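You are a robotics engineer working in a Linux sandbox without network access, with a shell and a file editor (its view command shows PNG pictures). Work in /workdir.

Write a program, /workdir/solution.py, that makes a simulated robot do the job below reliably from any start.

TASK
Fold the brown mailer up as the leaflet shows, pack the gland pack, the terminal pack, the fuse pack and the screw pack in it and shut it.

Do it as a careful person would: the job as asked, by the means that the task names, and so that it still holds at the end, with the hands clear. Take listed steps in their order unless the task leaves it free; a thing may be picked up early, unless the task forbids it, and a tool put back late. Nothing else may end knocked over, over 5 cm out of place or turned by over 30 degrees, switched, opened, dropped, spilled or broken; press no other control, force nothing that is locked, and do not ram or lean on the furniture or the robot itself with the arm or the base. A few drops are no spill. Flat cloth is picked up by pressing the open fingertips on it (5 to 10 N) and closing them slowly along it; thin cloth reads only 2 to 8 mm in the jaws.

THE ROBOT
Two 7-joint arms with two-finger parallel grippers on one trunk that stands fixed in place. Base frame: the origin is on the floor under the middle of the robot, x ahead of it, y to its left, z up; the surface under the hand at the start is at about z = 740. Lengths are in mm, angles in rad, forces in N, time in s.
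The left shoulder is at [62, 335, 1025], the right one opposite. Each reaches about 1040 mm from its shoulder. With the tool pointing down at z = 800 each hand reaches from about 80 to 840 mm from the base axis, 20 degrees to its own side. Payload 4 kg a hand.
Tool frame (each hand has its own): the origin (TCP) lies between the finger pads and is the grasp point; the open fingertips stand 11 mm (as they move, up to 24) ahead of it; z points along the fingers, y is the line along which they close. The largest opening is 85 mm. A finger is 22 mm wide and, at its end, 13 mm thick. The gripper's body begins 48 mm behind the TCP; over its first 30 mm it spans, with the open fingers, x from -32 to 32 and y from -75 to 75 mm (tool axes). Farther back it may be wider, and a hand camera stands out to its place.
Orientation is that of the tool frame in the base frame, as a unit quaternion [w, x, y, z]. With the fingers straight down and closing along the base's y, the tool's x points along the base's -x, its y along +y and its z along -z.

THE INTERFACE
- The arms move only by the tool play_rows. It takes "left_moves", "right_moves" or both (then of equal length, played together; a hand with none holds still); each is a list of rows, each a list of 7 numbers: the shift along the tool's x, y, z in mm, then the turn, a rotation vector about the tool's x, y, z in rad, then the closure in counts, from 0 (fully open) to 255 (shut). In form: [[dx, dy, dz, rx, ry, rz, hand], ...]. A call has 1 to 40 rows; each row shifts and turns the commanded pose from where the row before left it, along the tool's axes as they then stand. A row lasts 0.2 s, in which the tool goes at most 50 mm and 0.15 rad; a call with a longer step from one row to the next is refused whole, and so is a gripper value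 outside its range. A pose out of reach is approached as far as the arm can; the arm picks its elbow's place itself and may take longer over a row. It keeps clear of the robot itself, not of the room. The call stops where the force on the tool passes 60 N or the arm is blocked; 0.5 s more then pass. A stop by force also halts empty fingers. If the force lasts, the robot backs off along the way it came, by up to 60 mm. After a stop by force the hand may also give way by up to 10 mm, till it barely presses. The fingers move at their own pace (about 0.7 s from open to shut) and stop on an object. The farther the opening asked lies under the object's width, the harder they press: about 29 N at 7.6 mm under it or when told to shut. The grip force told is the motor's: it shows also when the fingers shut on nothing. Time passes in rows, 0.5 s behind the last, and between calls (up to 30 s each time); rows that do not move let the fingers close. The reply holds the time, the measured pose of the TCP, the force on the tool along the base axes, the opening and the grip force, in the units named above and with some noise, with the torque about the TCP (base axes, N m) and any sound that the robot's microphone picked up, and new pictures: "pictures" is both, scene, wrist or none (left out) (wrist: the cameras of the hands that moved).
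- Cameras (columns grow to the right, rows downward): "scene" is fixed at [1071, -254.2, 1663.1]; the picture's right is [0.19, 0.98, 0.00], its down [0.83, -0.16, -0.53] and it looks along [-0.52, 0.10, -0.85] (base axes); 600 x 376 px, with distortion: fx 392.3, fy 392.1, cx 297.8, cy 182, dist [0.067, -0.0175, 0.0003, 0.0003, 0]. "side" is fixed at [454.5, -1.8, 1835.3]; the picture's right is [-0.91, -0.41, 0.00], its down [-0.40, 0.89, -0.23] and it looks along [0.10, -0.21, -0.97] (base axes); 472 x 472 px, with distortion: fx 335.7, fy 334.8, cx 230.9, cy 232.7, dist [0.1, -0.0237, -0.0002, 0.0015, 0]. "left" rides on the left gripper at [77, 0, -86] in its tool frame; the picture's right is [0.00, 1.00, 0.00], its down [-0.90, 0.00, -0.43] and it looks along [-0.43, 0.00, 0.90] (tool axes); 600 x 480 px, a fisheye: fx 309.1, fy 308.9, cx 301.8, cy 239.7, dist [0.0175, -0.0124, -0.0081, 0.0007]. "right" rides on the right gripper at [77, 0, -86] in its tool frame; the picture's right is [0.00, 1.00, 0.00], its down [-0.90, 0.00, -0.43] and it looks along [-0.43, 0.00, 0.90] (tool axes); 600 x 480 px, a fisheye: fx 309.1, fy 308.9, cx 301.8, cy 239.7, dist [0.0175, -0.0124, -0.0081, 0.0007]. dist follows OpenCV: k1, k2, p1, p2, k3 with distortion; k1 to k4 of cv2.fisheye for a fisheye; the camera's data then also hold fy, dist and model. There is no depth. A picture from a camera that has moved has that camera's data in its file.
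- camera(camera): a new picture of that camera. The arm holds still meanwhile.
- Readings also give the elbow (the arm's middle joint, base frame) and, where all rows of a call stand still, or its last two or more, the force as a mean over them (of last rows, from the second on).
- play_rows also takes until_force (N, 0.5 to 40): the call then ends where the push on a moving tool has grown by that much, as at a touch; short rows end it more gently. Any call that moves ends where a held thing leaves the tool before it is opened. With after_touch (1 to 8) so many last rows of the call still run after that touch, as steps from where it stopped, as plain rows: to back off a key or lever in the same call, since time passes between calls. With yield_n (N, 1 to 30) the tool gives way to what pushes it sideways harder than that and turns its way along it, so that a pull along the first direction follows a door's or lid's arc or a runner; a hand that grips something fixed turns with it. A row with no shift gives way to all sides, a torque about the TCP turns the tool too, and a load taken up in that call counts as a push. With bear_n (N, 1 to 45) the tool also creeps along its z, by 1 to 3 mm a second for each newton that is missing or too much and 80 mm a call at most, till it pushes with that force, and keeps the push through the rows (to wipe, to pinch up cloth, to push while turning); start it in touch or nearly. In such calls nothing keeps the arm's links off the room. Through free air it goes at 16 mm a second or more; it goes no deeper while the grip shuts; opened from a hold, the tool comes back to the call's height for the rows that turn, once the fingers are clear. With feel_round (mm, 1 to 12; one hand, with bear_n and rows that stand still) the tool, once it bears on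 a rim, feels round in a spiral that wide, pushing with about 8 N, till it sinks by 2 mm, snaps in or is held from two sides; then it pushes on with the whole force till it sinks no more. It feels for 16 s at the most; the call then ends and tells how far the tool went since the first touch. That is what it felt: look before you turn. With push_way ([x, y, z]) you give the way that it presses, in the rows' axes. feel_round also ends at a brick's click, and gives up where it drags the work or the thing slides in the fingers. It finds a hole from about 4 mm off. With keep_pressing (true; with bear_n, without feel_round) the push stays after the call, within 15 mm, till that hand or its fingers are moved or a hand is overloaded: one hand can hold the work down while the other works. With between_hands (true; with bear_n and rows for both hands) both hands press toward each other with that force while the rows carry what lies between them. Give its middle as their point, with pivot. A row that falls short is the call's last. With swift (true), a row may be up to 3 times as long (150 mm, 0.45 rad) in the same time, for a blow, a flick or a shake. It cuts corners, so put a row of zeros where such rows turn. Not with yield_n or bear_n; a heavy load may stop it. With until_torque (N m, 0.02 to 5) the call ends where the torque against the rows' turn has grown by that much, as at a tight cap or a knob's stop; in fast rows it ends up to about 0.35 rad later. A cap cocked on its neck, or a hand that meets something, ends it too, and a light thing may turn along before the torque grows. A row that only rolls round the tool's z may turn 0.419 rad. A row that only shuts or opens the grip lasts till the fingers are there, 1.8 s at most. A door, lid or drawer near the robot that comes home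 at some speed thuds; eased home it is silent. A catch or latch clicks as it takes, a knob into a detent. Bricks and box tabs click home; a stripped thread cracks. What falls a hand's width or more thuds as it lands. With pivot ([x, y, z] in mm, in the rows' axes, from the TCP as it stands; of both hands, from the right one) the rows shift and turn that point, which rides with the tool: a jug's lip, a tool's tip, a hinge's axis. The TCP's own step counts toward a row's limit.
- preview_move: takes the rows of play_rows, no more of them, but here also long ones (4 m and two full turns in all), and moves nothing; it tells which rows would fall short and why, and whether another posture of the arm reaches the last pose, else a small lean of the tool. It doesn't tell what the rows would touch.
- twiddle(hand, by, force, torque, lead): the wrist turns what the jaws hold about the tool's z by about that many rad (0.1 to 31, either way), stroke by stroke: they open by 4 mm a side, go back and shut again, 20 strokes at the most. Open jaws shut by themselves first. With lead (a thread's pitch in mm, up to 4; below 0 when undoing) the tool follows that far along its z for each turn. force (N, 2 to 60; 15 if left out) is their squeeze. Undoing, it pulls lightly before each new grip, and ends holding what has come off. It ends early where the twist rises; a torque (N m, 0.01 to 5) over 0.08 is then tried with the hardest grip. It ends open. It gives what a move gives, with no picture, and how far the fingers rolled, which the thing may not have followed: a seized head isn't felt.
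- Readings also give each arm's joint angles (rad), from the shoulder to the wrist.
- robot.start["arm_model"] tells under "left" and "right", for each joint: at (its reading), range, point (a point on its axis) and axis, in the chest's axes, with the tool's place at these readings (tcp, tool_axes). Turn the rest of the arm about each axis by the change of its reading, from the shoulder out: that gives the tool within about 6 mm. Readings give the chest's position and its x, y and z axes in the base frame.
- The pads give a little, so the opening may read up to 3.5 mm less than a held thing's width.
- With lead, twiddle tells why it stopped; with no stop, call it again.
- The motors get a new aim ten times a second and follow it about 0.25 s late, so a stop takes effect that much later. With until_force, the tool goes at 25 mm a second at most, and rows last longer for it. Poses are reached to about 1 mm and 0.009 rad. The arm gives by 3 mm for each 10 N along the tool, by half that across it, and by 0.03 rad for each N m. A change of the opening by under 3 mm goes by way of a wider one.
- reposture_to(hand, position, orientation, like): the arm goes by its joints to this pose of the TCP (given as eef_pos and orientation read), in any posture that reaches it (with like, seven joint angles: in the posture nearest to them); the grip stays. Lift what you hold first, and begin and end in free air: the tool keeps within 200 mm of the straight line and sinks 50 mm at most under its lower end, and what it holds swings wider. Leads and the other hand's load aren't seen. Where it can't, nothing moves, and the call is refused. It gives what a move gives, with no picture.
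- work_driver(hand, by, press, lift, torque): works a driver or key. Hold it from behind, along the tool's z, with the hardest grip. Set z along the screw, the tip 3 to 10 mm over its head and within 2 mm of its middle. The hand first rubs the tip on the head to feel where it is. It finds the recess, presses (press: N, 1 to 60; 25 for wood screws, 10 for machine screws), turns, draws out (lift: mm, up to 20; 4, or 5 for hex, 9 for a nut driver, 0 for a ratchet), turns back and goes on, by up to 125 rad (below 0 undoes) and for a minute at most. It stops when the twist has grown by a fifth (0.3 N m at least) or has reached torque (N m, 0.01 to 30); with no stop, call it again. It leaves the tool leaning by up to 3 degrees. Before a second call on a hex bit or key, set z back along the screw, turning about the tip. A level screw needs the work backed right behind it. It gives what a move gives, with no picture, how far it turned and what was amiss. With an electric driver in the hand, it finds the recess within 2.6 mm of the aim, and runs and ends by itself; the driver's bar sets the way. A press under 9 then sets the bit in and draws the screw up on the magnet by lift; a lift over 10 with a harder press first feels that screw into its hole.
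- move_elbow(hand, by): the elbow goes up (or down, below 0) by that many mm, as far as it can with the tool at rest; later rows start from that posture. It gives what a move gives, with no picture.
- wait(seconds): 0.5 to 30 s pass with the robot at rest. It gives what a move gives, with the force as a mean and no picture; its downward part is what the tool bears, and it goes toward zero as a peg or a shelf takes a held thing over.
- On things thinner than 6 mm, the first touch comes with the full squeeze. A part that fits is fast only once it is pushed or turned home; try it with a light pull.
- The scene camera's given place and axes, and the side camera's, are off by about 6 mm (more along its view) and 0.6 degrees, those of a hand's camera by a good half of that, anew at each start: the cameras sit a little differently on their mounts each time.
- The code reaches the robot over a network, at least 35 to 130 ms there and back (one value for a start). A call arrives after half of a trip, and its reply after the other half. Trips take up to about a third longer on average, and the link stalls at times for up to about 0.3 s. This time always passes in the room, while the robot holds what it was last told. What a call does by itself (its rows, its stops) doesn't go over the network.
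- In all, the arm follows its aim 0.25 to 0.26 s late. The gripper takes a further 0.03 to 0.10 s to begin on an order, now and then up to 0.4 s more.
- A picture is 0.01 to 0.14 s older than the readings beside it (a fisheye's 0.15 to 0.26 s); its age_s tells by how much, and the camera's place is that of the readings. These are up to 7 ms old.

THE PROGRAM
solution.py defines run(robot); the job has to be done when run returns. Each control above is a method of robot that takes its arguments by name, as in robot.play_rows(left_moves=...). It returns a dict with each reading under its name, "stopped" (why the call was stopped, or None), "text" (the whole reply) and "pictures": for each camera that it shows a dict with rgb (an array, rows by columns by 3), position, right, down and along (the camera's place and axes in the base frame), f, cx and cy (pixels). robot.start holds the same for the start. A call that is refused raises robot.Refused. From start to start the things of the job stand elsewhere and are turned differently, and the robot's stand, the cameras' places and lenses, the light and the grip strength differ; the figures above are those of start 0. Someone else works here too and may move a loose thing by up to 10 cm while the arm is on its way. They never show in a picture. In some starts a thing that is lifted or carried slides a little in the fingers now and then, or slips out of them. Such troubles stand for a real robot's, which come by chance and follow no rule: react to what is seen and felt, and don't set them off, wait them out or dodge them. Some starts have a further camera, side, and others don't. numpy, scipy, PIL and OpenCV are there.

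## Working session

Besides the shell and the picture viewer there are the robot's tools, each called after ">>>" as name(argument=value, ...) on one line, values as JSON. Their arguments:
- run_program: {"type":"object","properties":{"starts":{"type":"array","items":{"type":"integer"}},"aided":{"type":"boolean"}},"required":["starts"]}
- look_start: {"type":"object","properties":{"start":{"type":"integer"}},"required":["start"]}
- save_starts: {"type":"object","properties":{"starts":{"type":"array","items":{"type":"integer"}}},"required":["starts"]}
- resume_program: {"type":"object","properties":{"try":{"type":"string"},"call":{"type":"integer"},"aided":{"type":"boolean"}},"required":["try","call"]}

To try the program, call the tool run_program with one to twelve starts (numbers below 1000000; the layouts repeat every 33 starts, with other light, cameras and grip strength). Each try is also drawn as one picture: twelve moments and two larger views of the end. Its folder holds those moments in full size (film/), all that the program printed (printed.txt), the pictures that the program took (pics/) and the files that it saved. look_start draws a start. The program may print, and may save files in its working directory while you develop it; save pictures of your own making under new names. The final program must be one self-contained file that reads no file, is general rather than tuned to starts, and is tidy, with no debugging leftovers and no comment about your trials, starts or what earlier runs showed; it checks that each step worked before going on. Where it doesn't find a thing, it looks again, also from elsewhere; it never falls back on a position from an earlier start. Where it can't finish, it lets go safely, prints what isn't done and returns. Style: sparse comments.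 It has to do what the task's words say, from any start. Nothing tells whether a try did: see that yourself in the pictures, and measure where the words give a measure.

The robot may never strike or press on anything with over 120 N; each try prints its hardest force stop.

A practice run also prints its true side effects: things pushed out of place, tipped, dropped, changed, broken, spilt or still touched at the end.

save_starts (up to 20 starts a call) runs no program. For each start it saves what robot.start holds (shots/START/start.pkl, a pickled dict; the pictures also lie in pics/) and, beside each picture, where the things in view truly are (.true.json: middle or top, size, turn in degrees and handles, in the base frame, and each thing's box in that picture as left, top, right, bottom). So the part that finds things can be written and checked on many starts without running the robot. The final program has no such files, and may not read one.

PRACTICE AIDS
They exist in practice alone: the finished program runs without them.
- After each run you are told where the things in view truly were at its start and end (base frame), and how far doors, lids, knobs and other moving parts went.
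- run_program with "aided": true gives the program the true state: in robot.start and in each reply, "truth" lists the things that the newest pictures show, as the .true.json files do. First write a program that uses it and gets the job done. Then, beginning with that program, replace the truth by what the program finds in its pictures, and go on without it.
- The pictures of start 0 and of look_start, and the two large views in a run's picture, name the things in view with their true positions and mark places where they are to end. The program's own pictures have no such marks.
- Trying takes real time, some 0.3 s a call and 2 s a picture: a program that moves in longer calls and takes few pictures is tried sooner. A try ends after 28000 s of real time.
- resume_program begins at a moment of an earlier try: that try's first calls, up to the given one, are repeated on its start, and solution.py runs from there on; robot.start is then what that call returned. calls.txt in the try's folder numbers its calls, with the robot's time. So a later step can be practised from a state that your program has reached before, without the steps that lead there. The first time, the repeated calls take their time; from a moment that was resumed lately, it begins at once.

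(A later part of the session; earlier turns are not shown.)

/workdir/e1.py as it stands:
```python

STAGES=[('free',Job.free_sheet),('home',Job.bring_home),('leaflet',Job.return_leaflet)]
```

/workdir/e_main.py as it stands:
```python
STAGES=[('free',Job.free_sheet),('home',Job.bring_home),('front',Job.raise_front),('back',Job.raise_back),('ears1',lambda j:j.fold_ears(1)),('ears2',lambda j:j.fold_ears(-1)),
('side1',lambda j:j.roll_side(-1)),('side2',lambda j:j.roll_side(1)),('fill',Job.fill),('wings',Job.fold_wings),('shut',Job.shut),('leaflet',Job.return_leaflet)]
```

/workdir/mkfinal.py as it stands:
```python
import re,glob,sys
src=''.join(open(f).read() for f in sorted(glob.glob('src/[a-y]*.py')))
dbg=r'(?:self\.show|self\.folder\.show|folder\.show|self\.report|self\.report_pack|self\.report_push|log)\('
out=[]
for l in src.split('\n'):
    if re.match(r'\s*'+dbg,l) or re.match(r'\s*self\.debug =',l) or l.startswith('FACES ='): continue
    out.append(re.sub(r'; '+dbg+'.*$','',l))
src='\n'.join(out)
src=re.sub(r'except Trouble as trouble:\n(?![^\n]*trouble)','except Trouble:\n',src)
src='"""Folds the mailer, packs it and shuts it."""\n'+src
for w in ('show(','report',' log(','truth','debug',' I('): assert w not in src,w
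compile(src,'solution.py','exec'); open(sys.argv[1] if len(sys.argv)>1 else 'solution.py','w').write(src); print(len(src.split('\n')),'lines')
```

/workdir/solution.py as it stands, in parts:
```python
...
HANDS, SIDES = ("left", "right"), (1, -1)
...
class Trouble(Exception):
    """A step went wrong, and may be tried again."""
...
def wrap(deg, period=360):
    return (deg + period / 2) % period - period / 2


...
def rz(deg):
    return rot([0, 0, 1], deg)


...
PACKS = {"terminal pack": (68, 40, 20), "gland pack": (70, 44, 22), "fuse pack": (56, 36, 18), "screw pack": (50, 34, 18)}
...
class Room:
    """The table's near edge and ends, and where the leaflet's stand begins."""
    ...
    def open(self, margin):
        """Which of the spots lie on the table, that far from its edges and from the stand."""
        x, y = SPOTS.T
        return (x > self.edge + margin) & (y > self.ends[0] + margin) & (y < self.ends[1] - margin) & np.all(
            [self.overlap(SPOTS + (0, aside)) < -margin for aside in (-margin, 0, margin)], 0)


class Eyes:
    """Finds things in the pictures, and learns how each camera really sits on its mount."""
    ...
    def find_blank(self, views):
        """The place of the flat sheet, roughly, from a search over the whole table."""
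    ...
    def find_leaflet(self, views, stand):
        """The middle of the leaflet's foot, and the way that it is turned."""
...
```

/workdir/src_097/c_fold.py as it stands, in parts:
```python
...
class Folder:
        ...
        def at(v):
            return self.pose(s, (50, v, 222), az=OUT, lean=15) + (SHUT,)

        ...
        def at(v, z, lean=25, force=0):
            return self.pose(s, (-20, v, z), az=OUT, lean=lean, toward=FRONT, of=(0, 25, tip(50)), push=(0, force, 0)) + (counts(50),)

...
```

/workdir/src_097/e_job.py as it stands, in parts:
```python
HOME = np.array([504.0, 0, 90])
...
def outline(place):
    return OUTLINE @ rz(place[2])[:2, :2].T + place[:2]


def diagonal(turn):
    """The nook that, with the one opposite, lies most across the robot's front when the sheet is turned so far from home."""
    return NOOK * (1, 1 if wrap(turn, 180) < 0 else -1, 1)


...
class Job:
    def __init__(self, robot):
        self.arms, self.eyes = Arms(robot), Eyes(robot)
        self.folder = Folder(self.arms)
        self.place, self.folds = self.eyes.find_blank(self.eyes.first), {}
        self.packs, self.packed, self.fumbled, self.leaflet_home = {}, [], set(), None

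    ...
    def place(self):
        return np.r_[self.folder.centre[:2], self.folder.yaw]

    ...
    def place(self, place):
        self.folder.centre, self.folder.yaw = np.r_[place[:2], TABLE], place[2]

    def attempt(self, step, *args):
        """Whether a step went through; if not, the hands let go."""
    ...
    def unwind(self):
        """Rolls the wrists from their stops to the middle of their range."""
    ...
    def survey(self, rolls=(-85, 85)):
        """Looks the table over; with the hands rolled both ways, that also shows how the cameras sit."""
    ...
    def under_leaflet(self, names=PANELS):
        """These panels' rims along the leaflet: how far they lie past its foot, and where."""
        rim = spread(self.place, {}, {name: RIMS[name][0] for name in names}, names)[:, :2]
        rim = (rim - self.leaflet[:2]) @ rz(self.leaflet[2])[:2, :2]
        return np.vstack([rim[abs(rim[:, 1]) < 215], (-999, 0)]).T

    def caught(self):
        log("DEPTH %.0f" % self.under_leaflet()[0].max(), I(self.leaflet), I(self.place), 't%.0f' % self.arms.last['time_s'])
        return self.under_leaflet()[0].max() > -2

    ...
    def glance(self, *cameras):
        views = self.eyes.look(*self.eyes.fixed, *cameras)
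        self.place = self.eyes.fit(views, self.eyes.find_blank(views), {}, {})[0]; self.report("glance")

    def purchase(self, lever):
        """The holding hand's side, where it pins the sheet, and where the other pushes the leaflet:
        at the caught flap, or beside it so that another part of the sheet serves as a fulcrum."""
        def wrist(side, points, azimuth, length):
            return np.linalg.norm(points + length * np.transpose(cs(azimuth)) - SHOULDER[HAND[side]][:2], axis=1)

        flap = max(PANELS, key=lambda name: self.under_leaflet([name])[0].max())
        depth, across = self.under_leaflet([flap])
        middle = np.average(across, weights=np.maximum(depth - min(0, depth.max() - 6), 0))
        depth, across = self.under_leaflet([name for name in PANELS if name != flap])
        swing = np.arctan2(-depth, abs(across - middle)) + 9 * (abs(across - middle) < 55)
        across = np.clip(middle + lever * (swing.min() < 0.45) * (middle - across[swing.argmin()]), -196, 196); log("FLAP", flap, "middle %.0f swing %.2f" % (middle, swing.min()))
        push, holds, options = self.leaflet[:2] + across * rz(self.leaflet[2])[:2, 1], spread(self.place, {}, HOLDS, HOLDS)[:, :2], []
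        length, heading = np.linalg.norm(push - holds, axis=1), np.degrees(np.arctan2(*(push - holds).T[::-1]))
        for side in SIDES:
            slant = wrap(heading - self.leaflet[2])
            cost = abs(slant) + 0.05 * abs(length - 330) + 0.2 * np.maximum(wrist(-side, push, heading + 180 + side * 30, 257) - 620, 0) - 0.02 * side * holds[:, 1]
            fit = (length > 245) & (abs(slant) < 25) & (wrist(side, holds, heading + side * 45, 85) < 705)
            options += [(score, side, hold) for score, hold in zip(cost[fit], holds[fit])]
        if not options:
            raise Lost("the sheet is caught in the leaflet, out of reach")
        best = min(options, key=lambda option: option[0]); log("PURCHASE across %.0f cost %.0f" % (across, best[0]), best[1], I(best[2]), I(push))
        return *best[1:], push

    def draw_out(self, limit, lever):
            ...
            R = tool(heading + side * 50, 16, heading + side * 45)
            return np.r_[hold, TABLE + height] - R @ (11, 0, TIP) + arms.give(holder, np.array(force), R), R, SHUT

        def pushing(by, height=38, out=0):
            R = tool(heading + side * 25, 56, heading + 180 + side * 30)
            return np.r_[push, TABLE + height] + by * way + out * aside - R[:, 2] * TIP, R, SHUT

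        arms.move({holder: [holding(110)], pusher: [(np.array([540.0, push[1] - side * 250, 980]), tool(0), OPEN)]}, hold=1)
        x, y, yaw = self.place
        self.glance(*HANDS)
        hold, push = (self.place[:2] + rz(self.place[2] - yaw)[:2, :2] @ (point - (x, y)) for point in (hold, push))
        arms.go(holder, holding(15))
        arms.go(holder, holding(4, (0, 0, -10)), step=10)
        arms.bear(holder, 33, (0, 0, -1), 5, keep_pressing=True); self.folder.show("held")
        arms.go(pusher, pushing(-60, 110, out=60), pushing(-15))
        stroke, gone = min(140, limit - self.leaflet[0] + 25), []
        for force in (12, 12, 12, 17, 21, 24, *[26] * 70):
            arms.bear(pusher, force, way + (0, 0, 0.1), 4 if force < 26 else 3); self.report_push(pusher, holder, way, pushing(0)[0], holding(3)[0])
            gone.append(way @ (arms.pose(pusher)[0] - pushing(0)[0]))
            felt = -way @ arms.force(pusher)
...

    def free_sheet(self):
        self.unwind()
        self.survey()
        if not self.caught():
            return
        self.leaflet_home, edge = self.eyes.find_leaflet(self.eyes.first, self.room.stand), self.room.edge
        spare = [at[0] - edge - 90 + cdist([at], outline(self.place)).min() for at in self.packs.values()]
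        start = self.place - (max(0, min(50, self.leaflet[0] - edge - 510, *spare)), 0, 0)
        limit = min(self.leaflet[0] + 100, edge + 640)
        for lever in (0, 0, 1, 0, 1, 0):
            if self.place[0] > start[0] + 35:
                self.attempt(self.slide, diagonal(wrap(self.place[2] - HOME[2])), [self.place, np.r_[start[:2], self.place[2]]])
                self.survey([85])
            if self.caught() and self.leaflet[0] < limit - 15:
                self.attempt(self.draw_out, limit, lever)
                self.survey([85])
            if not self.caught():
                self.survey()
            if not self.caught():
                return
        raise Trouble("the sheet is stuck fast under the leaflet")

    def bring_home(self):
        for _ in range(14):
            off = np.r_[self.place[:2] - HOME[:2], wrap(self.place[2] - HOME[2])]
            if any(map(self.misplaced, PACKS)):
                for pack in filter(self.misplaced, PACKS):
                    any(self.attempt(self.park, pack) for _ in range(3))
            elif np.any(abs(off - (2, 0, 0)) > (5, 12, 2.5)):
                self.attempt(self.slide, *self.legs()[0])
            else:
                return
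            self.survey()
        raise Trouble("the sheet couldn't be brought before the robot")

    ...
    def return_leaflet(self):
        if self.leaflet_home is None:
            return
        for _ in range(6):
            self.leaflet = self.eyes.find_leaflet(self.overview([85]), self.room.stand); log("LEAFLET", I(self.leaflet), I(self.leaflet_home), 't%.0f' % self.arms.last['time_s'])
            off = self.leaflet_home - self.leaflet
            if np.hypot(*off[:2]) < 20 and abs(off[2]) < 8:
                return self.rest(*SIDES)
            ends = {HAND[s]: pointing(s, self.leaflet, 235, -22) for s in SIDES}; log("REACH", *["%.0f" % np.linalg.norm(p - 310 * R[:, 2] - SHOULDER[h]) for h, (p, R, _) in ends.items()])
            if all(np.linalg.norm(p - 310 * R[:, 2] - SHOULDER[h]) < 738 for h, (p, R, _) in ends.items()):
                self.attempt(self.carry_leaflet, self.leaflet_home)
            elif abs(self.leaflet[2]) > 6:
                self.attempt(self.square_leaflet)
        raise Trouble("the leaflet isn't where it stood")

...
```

```bash
cd /workdir && python3 - <<'E'
s=open('src/e_job.py').read()
s=s.replace('''    def caught(self):
''','''    def caught(self, depth=-2):
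''').replace("return self.under_leaflet()[0].max() > -2","return self.under_leaflet()[0].max() > depth")
s=s.replace('''        x, y, yaw = self.place
        self.glance(*HANDS)
        hold, push = (self.place[:2] + rz(self.place[2] - yaw)[:2, :2] @ (point - (x, y)) for point in (hold, push))
''','''        before = self.place
        self.glance(*HANDS)
        hold, push, self.leaflet = (self.dragged(point, before) for point in (hold, push, self.leaflet))
''')
s=s.replace('''    def purchase(self, lever):
''','''    def dragged(self, place, before):
        """Where something is that has moved along with the sheet."""
        turn = wrap(self.place[2] - before[2])
        return np.r_[self.place[:2] + rz(turn)[:2, :2] @ (place[:2] - before[:2]), place[2:] + turn]

    def purchase(self, lever):
''')
old=s[s.index("    def free_sheet"):s.index("    def bring_home")]
new='''    def work_loose(self):
        """Parts the sheet from the leaflet, drawing both forward whenever they come too near the back of the table."""
        edge, until, self.leaflet_moved = self.room.edge, self.arms.last["time_s"] + 650, True
        spare = [at[0] - edge - 90 + cdist([at], outline(self.place)).min() for at in self.packs.values()]
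        start = self.place[:2] - (max(0, min(50, self.leaflet[0] - edge - 510, *spare)), 0)
        for lever in (0, 0, 1, 0, 1, 0, 0, 1):
            if (before := self.place)[0] > start[0] + 35:
                self.attempt(self.slide, diagonal(wrap(before[2] - HOME[2])), [before, np.r_[start, before[2]]])
                self.leaflet = self.dragged(self.leaflet, before)
            if self.leaflet[0] < edge + 595:
                self.attempt(self.draw_out, edge + 610, lever)
            self.survey([85])
            if not self.caught():
                self.survey()
            if not self.caught():
                return
            if self.arms.last["time_s"] > until:
                break
        raise Trouble("the sheet is stuck fast under the leaflet")

    def free_sheet(self):
        first = self.eyes.first
        self.leaflet = self.leaflet_home = self.eyes.find_leaflet(first, Room(first, self.place).stand)
        plainly = self.caught(15)
        self.unwind()
        self.survey()
        if plainly or self.caught():
            self.work_loose()

'''
s=s.replace(old,new)
s=s.replace("self.packs, self.packed, self.fumbled, self.leaflet_home = {}, [], set(), None","self.packs, self.packed, self.fumbled, self.leaflet_moved = {}, [], set(), False")
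s=s.replace("        if self.leaflet_home is None:\n","        if not self.leaflet_moved:\n")
s=s.replace('''            if any(map(self.misplaced, PACKS)):
''','''            if self.caught(10):
                self.work_loose()
            elif any(map(self.misplaced, PACKS)):
''')
s=s.replace("        for _ in range(14):\n            off = np.r_","        for _ in range(14):\n            off = np.r_")
open('src/e_job.py','w').write(s)
E
cp e_main.py e1.py; cat > t23.py <<'E'
from dev import *
out=[]
for i in sorted(map(int,os.listdir('shots'))):
    eyes=Eyes(start(i)); v=eyes.first; j=Job.__new__(Job); j.folder=types.SimpleNamespace(); j.place=eyes.find_blank(v)
    room=Room(v,j.place); j.leaflet=eyes.find_leaflet(v,room.stand); d=j.under_leaflet()[0].max()
    if d>-30: out.append('%d/%d:%.0f'%(i,i%33,d))
print(*out)
E
python3 t23.py; python3 mkfinal.py; sed -n '/def work_loose/,/def look(self, hinges/p' solution.py; cat src/c_fold.py | head -5 >/dev/null
```

```text
0/0:-21 1/1:27 2/2:22 6/6:18 17/17:31 18/18:-12 19/19:-3 23/23:50 27/27:67 28/28:-7 30/30:45 31/31:-6 34/1:33 35/2:9 39/6:14 43/10:-30 48/15:-26 50/17:33
1442 lines
    def work_loose(self):
        """Parts the sheet from the leaflet, drawing both forward whenever they come too near the back of the table."""
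        edge, until, self.leaflet_moved = self.room.edge, self.arms.last["time_s"] + 650, True
        spare = [at[0] - edge - 90 + cdist([at], outline(self.place)).min() for at in self.packs.values()]
        start = self.place[:2] - (max(0, min(50, self.leaflet[0] - edge - 510, *spare)), 0)
        for lever in (0, 0, 1, 0, 1, 0, 0, 1):
            if (before := self.place)[0] > start[0] + 35:
                self.attempt(self.slide, diagonal(wrap(before[2] - HOME[2])), [before, np.r_[start, before[2]]])
                self.leaflet = self.dragged(self.leaflet, before)
            if self.leaflet[0] < edge + 595:
                self.attempt(self.draw_out, edge + 610, lever)
            self.survey([85])
            if not self.caught():
                self.survey()
            if not self.caught():
                return
            if self.arms.last["time_s"] > until:
                break
        raise Trouble("the sheet is stuck fast under the leaflet")

    def free_sheet(self):
        first = self.eyes.first
        self.leaflet = self.leaflet_home = self.eyes.find_leaflet(first, Room(first, self.place).stand)
        plainly = self.caught(15)
        self.unwind()
        self.survey()
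        if plainly or self.caught():
            self.work_loose()

    def bring_home(self):
        for _ in range(14):
            off = np.r_[self.place[:2] - HOME[:2], wrap(self.place[2] - HOME[2])]
            if self.caught(10):
                self.work_loose()
            elif any(map(self.misplaced, PACKS)):
                for pack in filter(self.misplaced, PACKS):
                    any(self.attempt(self.park, pack) for _ in range(3))
            elif np.any(abs(off - (2, 0, 0)) > (5, 12, 2.5)):
                self.attempt(self.slide, *self.legs()[0])
            else:
                return
            self.survey()
        raise Trouble("the sheet couldn't be brought before the robot")

    def look(self, hinges=(), sides=SIDES):
```

```bash
cd /workdir; ls; wc -l solution.py; python3 mkfinal.py; python3 -c "import ast;ast.parse(open('solution.py').read())"; wc -l solution.py; cp solution.py final_098.py
```

```text
cam.py
dev.py
e1.py
e_creep.py
e_main.py
e_stand.py
e_tilt.py
e_wig.py
final_080.py
fitc.py
geo.py
kin.py
lg.sh
lib.py
lib0.py
lm
mk.py
mkfinal.py
pics
runs
sheet.py
shots
solution.py
src
src_059
src_067
src_070
src_071
src_072
src_073pre
src_075
src_079
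src_084
src_092
src_094
src_095
src_097
start0
t10.py
t11.py
t12.py
t13.py
t14.py
t15.py
t16.py
t17.py
t18.py
t19.py
t2.py
t20.py
t21.py
t22.py
t23.py
t24.py
t3.py
t4.py
t5.py
t6.py
t7.py
t8.py
t9.py
tr.py
v
1441 solution.py
1442 lines
1441 solution.py
```

```bash
cd /workdir; sed -n 1,420p solution.py
```

```text
"""Folds the mailer, packs it and shuts it."""
import re
from contextlib import suppress
from itertools import product

import cv2
import numpy as np
from scipy.spatial import cKDTree
from scipy.spatial.distance import cdist
from scipy.spatial.transform import Rotation

HANDS, SIDES = ("left", "right"), (1, -1)
TABLE = 740.0
OPEN, SHUT = 0, 255


class Trouble(Exception):
    """A step went wrong, and may be tried again."""


class Lost(Exception):
    """The mailer is in no state to go on with."""


def cs(deg):
    return np.cos(np.radians(deg)), np.sin(np.radians(deg))


def wrap(deg, period=360):
    return (deg + period / 2) % period - period / 2


def rot(axis, deg):
    return Rotation.from_rotvec(np.array(axis, float) * np.radians(deg)).as_matrix()


def rz(deg):
    return rot([0, 0, 1], deg)


def tool(az, lean=0, toward=0):
    """Fingers down with the camera at azimuth az, then the body leaned toward an azimuth."""
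    c, s = cs(toward)
    return rot([-s, c, 0], lean) @ rz(az) @ np.diag([1.0, -1, -1])


class Arms:
    """Moves the hands through poses in the base frame and keeps track of what they were told."""

    def __init__(self, robot):
        self.robot, self.last = robot, robot.start
        self.model = robot.start.get("arm_model")
        self.aim = {h: self.pose(h) for h in HANDS}
        self.grip, self.clicks = {h: OPEN for h in HANDS}, 0

    def pose(self, hand):
        w, x, y, z = self.last[hand + "_orientation"]
        return np.array(self.last[hand + "_eef_pos"], float), Rotation.from_quat([x, y, z, w]).as_matrix()

    def force(self, hand):
        return np.array(self.last.get(hand + "_mean force", self.last[hand + "_contact_force"]), float)

    def opening(self, hand):
        return self.last[hand + "_opening"]

    def move(self, paths, step=45, turn=0.145, hold=0, carrying=False, **options):
        """paths: for each hand a list of (position, rotation[, grip]); the hands keep in step."""
        now = {h: (*self.aim[h], self.grip[h]) for h in paths}
        plan = []
        for i in range(max(map(len, paths.values()))):
            legs, count = {}, 1
            for h, path in paths.items():
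                p, R, *grip = path[min(i, len(path) - 1)]
                shift, spin = p - now[h][0], Rotation.from_matrix(now[h][1].T @ R).as_rotvec()
                legs[h] = shift, spin, int(grip[0]) if grip else now[h][2]
                count = max(count, np.linalg.norm(shift) / step, np.linalg.norm(spin) / turn)
            count = int(np.ceil(count))
            for _ in range(count):
                now = {h: (now[h][0] + shift / count, now[h][1] @ Rotation.from_rotvec(spin / count).as_matrix(), grip)
                       for h, (shift, spin, grip) in legs.items()}
                plan.append(now)
        plan += [now] * hold
        while plan:
            part, plan = plan[:40], plan[40:]
            self.last = self.robot.play_rows(**{h + "_moves": self.rows(h, part) for h in paths}, **options)
            self.clicks += self.last["text"].count("click")
            stopped, meant = self.last["stopped"], dict(self.aim)
            done = min(len(part), int(re.search(r"row (\d+)|$", stopped).group(1) or 1)) if stopped else len(part)
            for h, (p, R, grip) in part[done - 1].items():
                self.aim[h], self.grip[h] = (p, R), grip
            if stopped:
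                self.aim = {h: self.pose(h) for h in HANDS}
                if carrying or "left the tool" not in stopped:
                    raise Trouble(stopped)
                rest = part[done - 1:] + plan
                return self.move({h: [row[h] for row in rest] if h in paths else [meant[h]] for h in HANDS}, 49, 0.149, **options)
            for h in paths:
                (p, R), (want_p, want_R), load = self.pose(h), self.aim[h], np.linalg.norm(self.force(h))
                miss, twist = np.linalg.norm(p - want_p), np.degrees(Rotation.from_matrix(R.T @ want_R).magnitude())
                if miss > 15 + 0.9 * load or twist > 4 + 0.3 * load:
                    self.aim.update({h: self.pose(h) for h in paths})
                    raise Trouble(f"the {h} hand fell short by {miss:.0f} mm and {twist:.0f} degrees")
                if load < 1.5 and not plan:
                    self.aim[h] = p, R

    def rows(self, hand, plan):
        rows, (p, R) = [], self.aim[hand]
        for next_p, next_R, grip in (row[hand] for row in plan):
            rows.append([*map(float, R.T @ (next_p - p)), *map(float, Rotation.from_matrix(R.T @ next_R).as_rotvec()), grip])
            p, R = next_p, next_R
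        return rows

    def go(self, hand, *path, **options):
        self.move({hand: list(path)}, **options)

    def bear(self, hand, force, way, rows, **options):
        """Lets the hand creep along a way till it pushes with a force."""
        R = self.aim[hand][1]
        self.last = self.robot.play_rows(**{hand + "_moves": [[0] * 6 + [self.grip[hand]]] * rows}, bear_n=force,
                                         push_way=(R.T @ way / np.linalg.norm(way)).tolist(), **options)
        if self.last["stopped"]:
            self.aim = {h: self.pose(h) for h in HANDS}
            raise Trouble(self.last["stopped"])
        self.aim[hand] = self.pose(hand)[0] - self.give(hand, self.force(hand), R), R

    def wait(self, seconds):
        self.last = self.robot.wait(seconds=seconds)

    def raise_elbows(self):
        for h in HANDS:
            self.last = self.robot.move_elbow(hand=h, by=200)

    def unflip(self, hand):
        """Brings an arm that is bent over backward at the shoulder or the wrist into its usual posture."""
        if min(self.last[hand + "_joint angles"][1::4]) < 0 and self.pose(hand)[0][2] > 930:
            with suppress(self.robot.Refused):
                self.last = self.robot.reposture_to(hand=hand, position=self.last[hand + "_eef_pos"], orientation=self.last[hand + "_orientation"],
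                                                    like=[0, 0.5, 0, 1.5, 0, 1.2, -0.5])
                self.aim[hand] = self.pose(hand)

    def give(self, hand, force, R):
        """How far the hand yields to a force on it."""
        m = self.model[hand]
        frame, origin, points, axes = np.eye(3), np.zeros(3), [], []
        turns = np.array(self.last[hand + "_joint angles"]) - m["at"]
        for point, axis, q in zip(np.array(m["point"]), np.array(m["axis"]), turns):
            points.append(frame @ point + origin)
            axes.append(frame @ axis)
            step = Rotation.from_rotvec(axis * q).as_matrix()
            origin, frame = origin + frame @ (point - step @ point), frame @ step
        J = np.cross(axes, frame @ m["tcp"] + origin - points)
        soft = np.array([0.67] * 4 + [2.85] * 3) * 1e-6
        return J.T @ (soft * (J @ force)) + 0.14 * force + 0.24 * R[:, 2] * (R[:, 2] @ force)


def mailer_panels():
    """name: (parent, a point of the hinge, the way from the hinge into the panel, outline), as cut from the flat sheet."""
    def mirrored(half):
        return half + [(-u, v) for u, v in half[::-1]]

    panels = {"base": (None, (0, 0), (0, 1), mirrored([(103.2, -64), (103.2, 64)])),
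              "front": ("base", (0, -64), (0, -1), mirrored([(3, -116.5), (9, -120.5), (11, -127), (100, -127), (100, -64)])),
              "back": ("base", (0, 64), (0, 1), mirrored([(100, 64), (100, 126.8)])),
              "lid": ("back", (0, 126.8), (0, 1), mirrored([(94, 126.8), (94, 251.5)])),
              "tuck": ("lid", (0, 251.5), (0, 1), mirrored([(88, 251.5), (88, 288), (85.5, 298), (78.5, 305.5), (69, 308.5)]))}
    ear = [(100, 66.5), (159, 66.5), (159.4, 109), (133, 123), (100, 125)]
    for s in SIDES:
        for name, parent, hinge, outline in (
                ("front ear", "front", 100, [(u, -v) for u, v in ear]),
                ("back ear", "back", 100, ear),
                ("wing", "lid", 92, [(92, 130), (108, 134.5), (118.5, 141.5), (128.5, 153), (139.3, 169.3), (146.5, 185), (146.5, 226.8), (92, 245)]),
                ("outer", "base", 103.2, [(103.2, -65), (166.3, -65), (166.3, 65), (103.2, 65)]),
                ("top", ("outer", s), 166.3, [(166.3, -62), (173.2, -62), (173.2, 62), (166.3, 62)]),
                ("inner", ("top", s), 173.2, [(173.2, -61), (233.7, -58.5), (233.7, -45), (237, -43), (237, -25), (233.7, -23),
                                              (233.7, 23), (237, 25), (237, 43), (233.7, 45), (233.7, 58.5), (173.2, 61)])):
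            panels[name, s] = parent, (s * hinge, 0), (s, 0), [(s * u, v) for u, v in outline]
    return panels


def along(outline, spacing):
    """Points along an outline, and its direction at each."""
    points, ways = [], []
    for a, b in zip(np.array(outline, float), np.roll(outline, -1, 0)):
        count = int(np.ceil(np.linalg.norm(b - a) / spacing))
        points += [a + (b - a) * (i + 0.5) / count for i in range(count)]
        ways += [(b - a) / np.linalg.norm(b - a)] * count
    return np.c_[points, np.full(len(points), 1.5)], np.c_[ways, np.zeros(len(ways))]


def within(outline, spacing=9, margin=4.5):
    """Points over a panel, clear of its rim."""
    shape = np.float32(outline)
    us, vs = (np.arange(low + 5, high, spacing) for low, high in zip(shape.min(0), shape.max(0)))
    return np.array([(u, v, 1.5) for u in us for v in vs if cv2.pointPolygonTest(shape, (float(u), float(v)), True) > margin]).reshape(-1, 3)


PANELS = mailer_panels()
PACKS = {"terminal pack": (68, 40, 20), "gland pack": (70, 44, 22), "fuse pack": (56, 36, 18), "screw pack": (50, 34, 18)}
CORNERS = np.array([(x, y, z) for x in (-0.5, 0.5) for y in (-0.5, 0.5) for z in (0, 1)])
HINGES = list(PANELS)[1:]
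RIMS = {name: along(panel[3], 6) for name, panel in PANELS.items()}


def frames(place, folds):
    """For each panel, the turn and shift from the flat sheet to the base frame; place is (x, y, yaw)."""
    found = {"base": (rz(place[2]), np.array([place[0], place[1], TABLE]))}
    for name in HINGES:
        parent, point, (du, dv), _ = PANELS[name]
        (R, p), turn, point = found[parent], rot([dv, -du, 0], folds.get(name, 0)), np.array([*point, 1.5])
        found[name] = R @ turn, p + R @ (point - turn @ point)
    return found


def spread(place, folds, points, names=PANELS):
    return np.vstack([points[name] @ R.T + p for name, (R, p) in frames(place, folds).items() if name in names])


class View:
    """A picture, with its colours told relative to the table's."""

    def __init__(self, camera, shot, eyes):
        self.camera, self.shot, self.eyes = camera, shot, eyes
        self.axes = np.array([shot["right"], shot["down"], shot["along"]])
        rgb = cv2.GaussianBlur(shot["rgb"].astype(np.float32), (0, 0), 0.7) + 4
        if camera not in eyes.table:
            seen = self.sample(rgb, plane(np.arange(420, 760, 8), np.arange(-550, 550, 8), 0)).reshape(-1, 3)
            seen = seen[seen.mean(1) > 55]
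            warm = seen[:, 0] / seen[:, 2]
            eyes.table[camera] = np.median(seen[(warm > np.percentile(warm, 8)) & (warm < np.percentile(warm, 40))], 0)
        red, green, blue = cv2.split(np.log(rgb / eyes.table[camera]))
        self.tan = np.exp(red) - np.exp(blue)
        self.warm, self.green, self.light = red - blue, green - (red + blue) / 2, (red + green + blue) / 3
        self.card = (self.warm > 0.38) & (self.warm < 0.85) & (abs(self.green - 0.02) < 0.1) & (self.light > -1.3) & (self.light < 0.35)
        self.bare = (abs(self.warm) < 0.09) & (abs(self.green) < 0.05) & (self.light > -0.55) & (self.light < 0.35)
        self.paper = (self.light > 0) & (abs(self.warm - 0.2) < 0.17) & (abs(self.green) < 0.06)
        self.behind = (self.warm < 0.3) & (self.light > -0.7)

    def coloured(self, pack):
        warm, green, light = self.warm, self.green, self.light
        return {"terminal pack": (green > 0.07) & (warm < 0.3) & (light > -1.6),
                "gland pack": (warm + 2 * green < -0.17) & (warm < 0) & (light > -1.6),
                "fuse pack": ((warm > 0.85) | (warm / 2 - green > 0.34) | (warm > 0.25) & (light > 0.33)) & (warm > 0.25) & (light > -1),
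                "screw pack": (abs(warm - 0.14) < 0.11) & (abs(green) < 0.05) & (light > 0.2)}[pack]

    def project(self, points, mount=None):
        mount = self.eyes.mounts[self.camera] if mount is None else mount
        shot, k = self.shot, self.shot["dist"]
        x, y, z = np.moveaxis(((points - shot["position"]) @ self.axes.T - mount[:3]) @ rot(mount[3:], 1), -1, 0)
        if shot["model"] == "fisheye":
            r = np.hypot(x, y) + 1e-9
            angle = np.minimum(np.arctan2(r, z), 1.3)
            scale = angle * np.polyval([*k[::-1], 1], angle ** 2) / r
            a, b = x * scale, y * scale
        else:
            x, y = x / np.maximum(z, 1), y / np.maximum(z, 1)
            r2 = np.minimum(x * x + y * y, 2)
            scale = np.polyval([k[4], k[1], k[0], 1], r2)
            a, b = x * scale + 2 * k[2] * x * y + k[3] * (r2 + 2 * x * x), y * scale + k[2] * (r2 + 2 * y * y) + 2 * k[3] * x * y
        return np.stack([shot["f"] * a + shot["cx"], shot["fy"] * b + shot["cy"]], -1)

    def sample(self, image, points):
        return pixels(image, self.project(points))

    def cover(self, panels):
        """How much more card than bare table the panels' outlines take in."""
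        drawn = np.zeros(self.card.shape, np.uint8)
        for at in np.split(self.project(np.vstack(panels)), np.cumsum([len(panel) for panel in panels])[:-1]):
            cv2.fillPoly(drawn, [np.int32(at * 16)], 1, shift=4)
        return np.count_nonzero(drawn & self.card) - np.count_nonzero(drawn & self.bare)

    def edges(self, place, folds, reach):
        """Where the card ends in the picture, for the points of the model's silhouette.
        Gives each point's panel and place on the sheet, the picture's normal there and the edge's offset along it."""
        drawn, found = np.zeros(self.card.shape, np.uint8), []
        seen = {name: self.project(RIMS[name][0] @ R.T + p) for name, (R, p) in frames(place, folds).items()}
        for at in seen.values():
            cv2.fillPoly(drawn, [np.int32(at * 16)], 1, shift=4)
        steps = np.arange(-reach - 3, reach + 4)
        for name, (R, p) in frames(place, folds).items():
            (points, ways), at = RIMS[name], seen[name]
            way = self.project((points + ways) @ R.T + p) - at
            size = np.linalg.norm(way, axis=1, keepdims=True)
            normal = way[:, ::-1] * (1, -1) / (size + 1e-9)
            one, other = (pixels(drawn, (at + k * normal)[:, None])[:, 0] for k in (2.5, -2.5))
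            normal *= np.sign(other - one)[:, None]
            thick = np.sign(((self.project((points + (0, 0, 1)) @ R.T + p) - at) * normal).sum(1))
            points = points + np.outer(thick, (0, 0, 1.5))
            at = self.project(points @ R.T + p)
            line = at[:, None] + steps[:, None] * normal[:, None]
            tan, card, behind, model = (pixels(image, line) for image in (self.tan, self.card, self.behind, drawn))
            drop = (tan[:, 2:-4] - tan[:, 4:-2]) * (card[:, :-6] > 0.5) * (behind[:, 6:] > 0.5) / (1 + (steps[3:-3] / reach) ** 2)
            best, rows = drop.argmax(1), np.arange(len(at))
            across = np.stack([tan[rows, best + k] for k in range(7)], 1)
            level = np.clip((across[:, 1:-1] - across[:, -1:]) / np.maximum(across[:, :1] - across[:, -1:], 1e-3), 0, 1)
            offset = steps[best + 3] + level.sum(1) - 2.5
            good = (abs(other - one) > 0.9) & (drop[rows, best] > 0.04) & (size[:, 0] > 0.15) & (model[:, reach + 6:].max(1) < 0.5)
            found.append((name, points[good], normal[good], ((at * normal).sum(1) + offset)[good]))
        return found


def pixels(image, at):
    at = np.float32(np.clip(at, -9, 9999))
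    return cv2.remap(np.float32(image), at[..., 0], at[..., 1], cv2.INTER_LINEAR)


def descend(cost, x, sizes):
    least = cost(x)
    for step in np.vstack([np.diag(size) for size in sizes]):
        for other in (x + step, x - step):
            if (new := cost(other)) < least:
                x, least = other, new
                break
    return x


def plane(xs, ys, height):
    return np.stack([*np.meshgrid(xs, ys, indexing="ij"), np.full((len(xs), len(ys)), TABLE + height)], -1)


CELL = 5
XS, YS = np.arange(100, 1100, CELL), np.arange(-900, 900, CELL)
SPOTS = plane(XS, YS, 0)[..., :2].reshape(-1, 2)


class Room:
    """The table's near edge and ends, and where the leaflet's stand begins."""

    def __init__(self, views, blank):
        clear = np.uint8(sum(view.sample(view.bare, plane(XS, YS, 0)) for view in views) > 0.7)
        first = np.argmax(clear[:, abs(YS) < 500].mean(1) > 0.25)
        self.edge, self.ends = XS[first], YS[clear[first:first + 60].mean(0) > 0.4][[0, -1]]
        for name in PANELS:
            rim = (spread(blank, {}, {name: RIMS[name][0]}, [name])[:, :2] - (XS[0], YS[0])) / CELL
            cv2.fillPoly(clear, [np.int32(rim[:, ::-1])], 1)
        taken = cv2.morphologyEx(1 - clear, cv2.MORPH_OPEN, np.ones((3, 3)))
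        taken[:first + 50], taken[:, abs(YS) > 480] = 0, 0
        taken = np.pad(taken, 1)
        taken = (taken & cv2.dilate(cv2.erode(taken, np.ones((19, 19))), np.ones((37, 37))))[1:-1, 1:-1]
        taken[np.argmax(taken.any(1)) + 22:] = 0
        if taken.any():
            cv2.fillConvexPoly(taken, cv2.convexHull(cv2.findNonZero(taken)), 1)
        self.front = np.where(taken.any(0), XS[taken.argmax(0)], XS[-1])
        self.stand = self.front.min()

    def overlap(self, points):
        """How far each point lies beyond the stand's foot."""
        return points[:, 0] - np.interp(points[:, 1], YS, self.front)

    def open(self, margin):
        """Which of the spots lie on the table, that far from its edges and from the stand."""
        x, y = SPOTS.T
        return (x > self.edge + margin) & (y > self.ends[0] + margin) & (y < self.ends[1] - margin) & np.all(
            [self.overlap(SPOTS + (0, aside)) < -margin for aside in (-margin, 0, margin)], 0)


class Eyes:
    """Finds things in the pictures, and learns how each camera really sits on its mount."""

    def __init__(self, robot):
        self.robot, self.table = robot, {}
        self.mounts = {camera: np.zeros(6) for camera in ("scene", "side", *HANDS)}
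        self.first = [View(camera, shot, self) for camera, shot in robot.start["pictures"].items()]
        self.fixed = [view.camera for view in self.first if view.camera not in HANDS]

    def look(self, *cameras):
        return [View(camera, self.robot.camera(camera=camera)["pictures"][camera], self) for camera in cameras]

    def find_blank(self, views):
        """The place of the flat sheet, roughly, from a search over the whole table."""
        cell, half = 6, 55
        xs, ys = np.arange(-100, 1250, cell), np.arange(-900, 900, cell)
        votes = np.clip(sum(view.sample(np.float32(view.card) - view.bare, plane(xs, ys, 3)) for view in views), -2, 2)
        best = -np.inf, None
        for yaw in range(0, 360, 4):
            shape = np.zeros((2 * half + 1,) * 2, np.float32)
            for *_, outline in PANELS.values():
                cv2.fillPoly(shape, [np.int32((outline @ rz(yaw)[:2, :2].T / cell + half)[:, ::-1] * 16)], 1, shift=4)
            fit = cv2.matchTemplate(votes, 2 * shape - cv2.dilate(shape, np.ones((7, 7))), cv2.TM_CCORR)
            i, j = np.unravel_index(fit.argmax(), fit.shape)
            best = max(best, (fit[i, j], (xs[i + half], ys[j + half], yaw)), key=lambda pair: pair[0])
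        return np.array(best[1], float)

    def find_leaflet(self, views, stand):
        """The middle of the leaflet's foot, and the way that it is turned."""
        up, across, _ = along([(0, -210), (323, -210), (323, 210), (0, 210)], 25)[0].T
        rim = np.c_[up * cs(55)[0], across, up * cs(55)[1]]
        gains = [(view, cv2.pyrDown(np.float32(view.paper & ~view.bare) - view.bare - 0.1)) for view in views if view.camera in HANDS]

        def cost(place):
            at = rim @ rz(place[2]).T + (*place[:2], TABLE)
            return -sum(gain[cv2.fillPoly(np.zeros(gain.shape, np.uint8), [np.int32(view.project(at) * 8)], 1, shift=4) > 0].sum() for view, gain in gains)

        tries = np.array([(stand + 15 + 3 * abs(yaw), y, yaw) for y in range(-300, 301, 150) for yaw in (-36, -18, 0, 18, 36)], float)
        sizes = np.outer((40, 40, 40, 20, 20, 20, 10, 10, 10, 5, 5, 5, 2.5, 2.5, 1), (0.6, 1.5, 0.2))
        return min((descend(cost, place, sizes) for place in sorted(tries, key=cost)[:3]), key=cost)

    def spot_pack(self, views, pack, allowed):
        """Where the views agree on a small patch of the pack's colour, and in about how many it shows."""
        radius = CELL * np.hypot(*np.mgrid[-12:13, -12:13])
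        middle, ring = (np.float32(part) / part.sum() for part in (radius < 22, (radius > 48) & (radius < 60)))
        points, score = plane(XS, YS, PACKS[pack][2] - 3), 0
        for view in views:
            colour, bare, card = (view.sample(image, points) for image in (view.coloured(pack), view.bare, view.card))
            around = np.maximum(cv2.filter2D(bare + card - 2 * colour, -1, ring), 0)
            score = score + cv2.filter2D(colour, -1, middle) * around ** 2 - 0.5 * cv2.filter2D(bare * (1 - colour), -1, middle)
        score = score.ravel() * allowed
        return SPOTS[score.argmax()], score.max()

    def fit_pack(self, view, pack, near, size):
        """Fits the pack's outline to one close view. Gives its place and the share of its area that disagrees."""
        middle = np.int32(view.project(np.array([*near, TABLE + 10])))
        window = np.s_[max(middle[1] - 110, 0):middle[1] + 110, max(middle[0] - 110, 0):middle[0] + 110]
        seen = np.float32(view.coloured(pack) | ~(view.bare | view.card))[window]

        def outline(place):
            corners = view.project(CORNERS * size @ rz(place[2]).T + (*place[:2], TABLE)) - (window[1].start, window[0].start)
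            hull = cv2.convexHull(np.int32(corners * 16))
            return cv2.fillConvexPoly(np.zeros(seen.shape, np.uint8), hull, 255, cv2.LINE_AA, 4) / 255

        def misfit(place):
```

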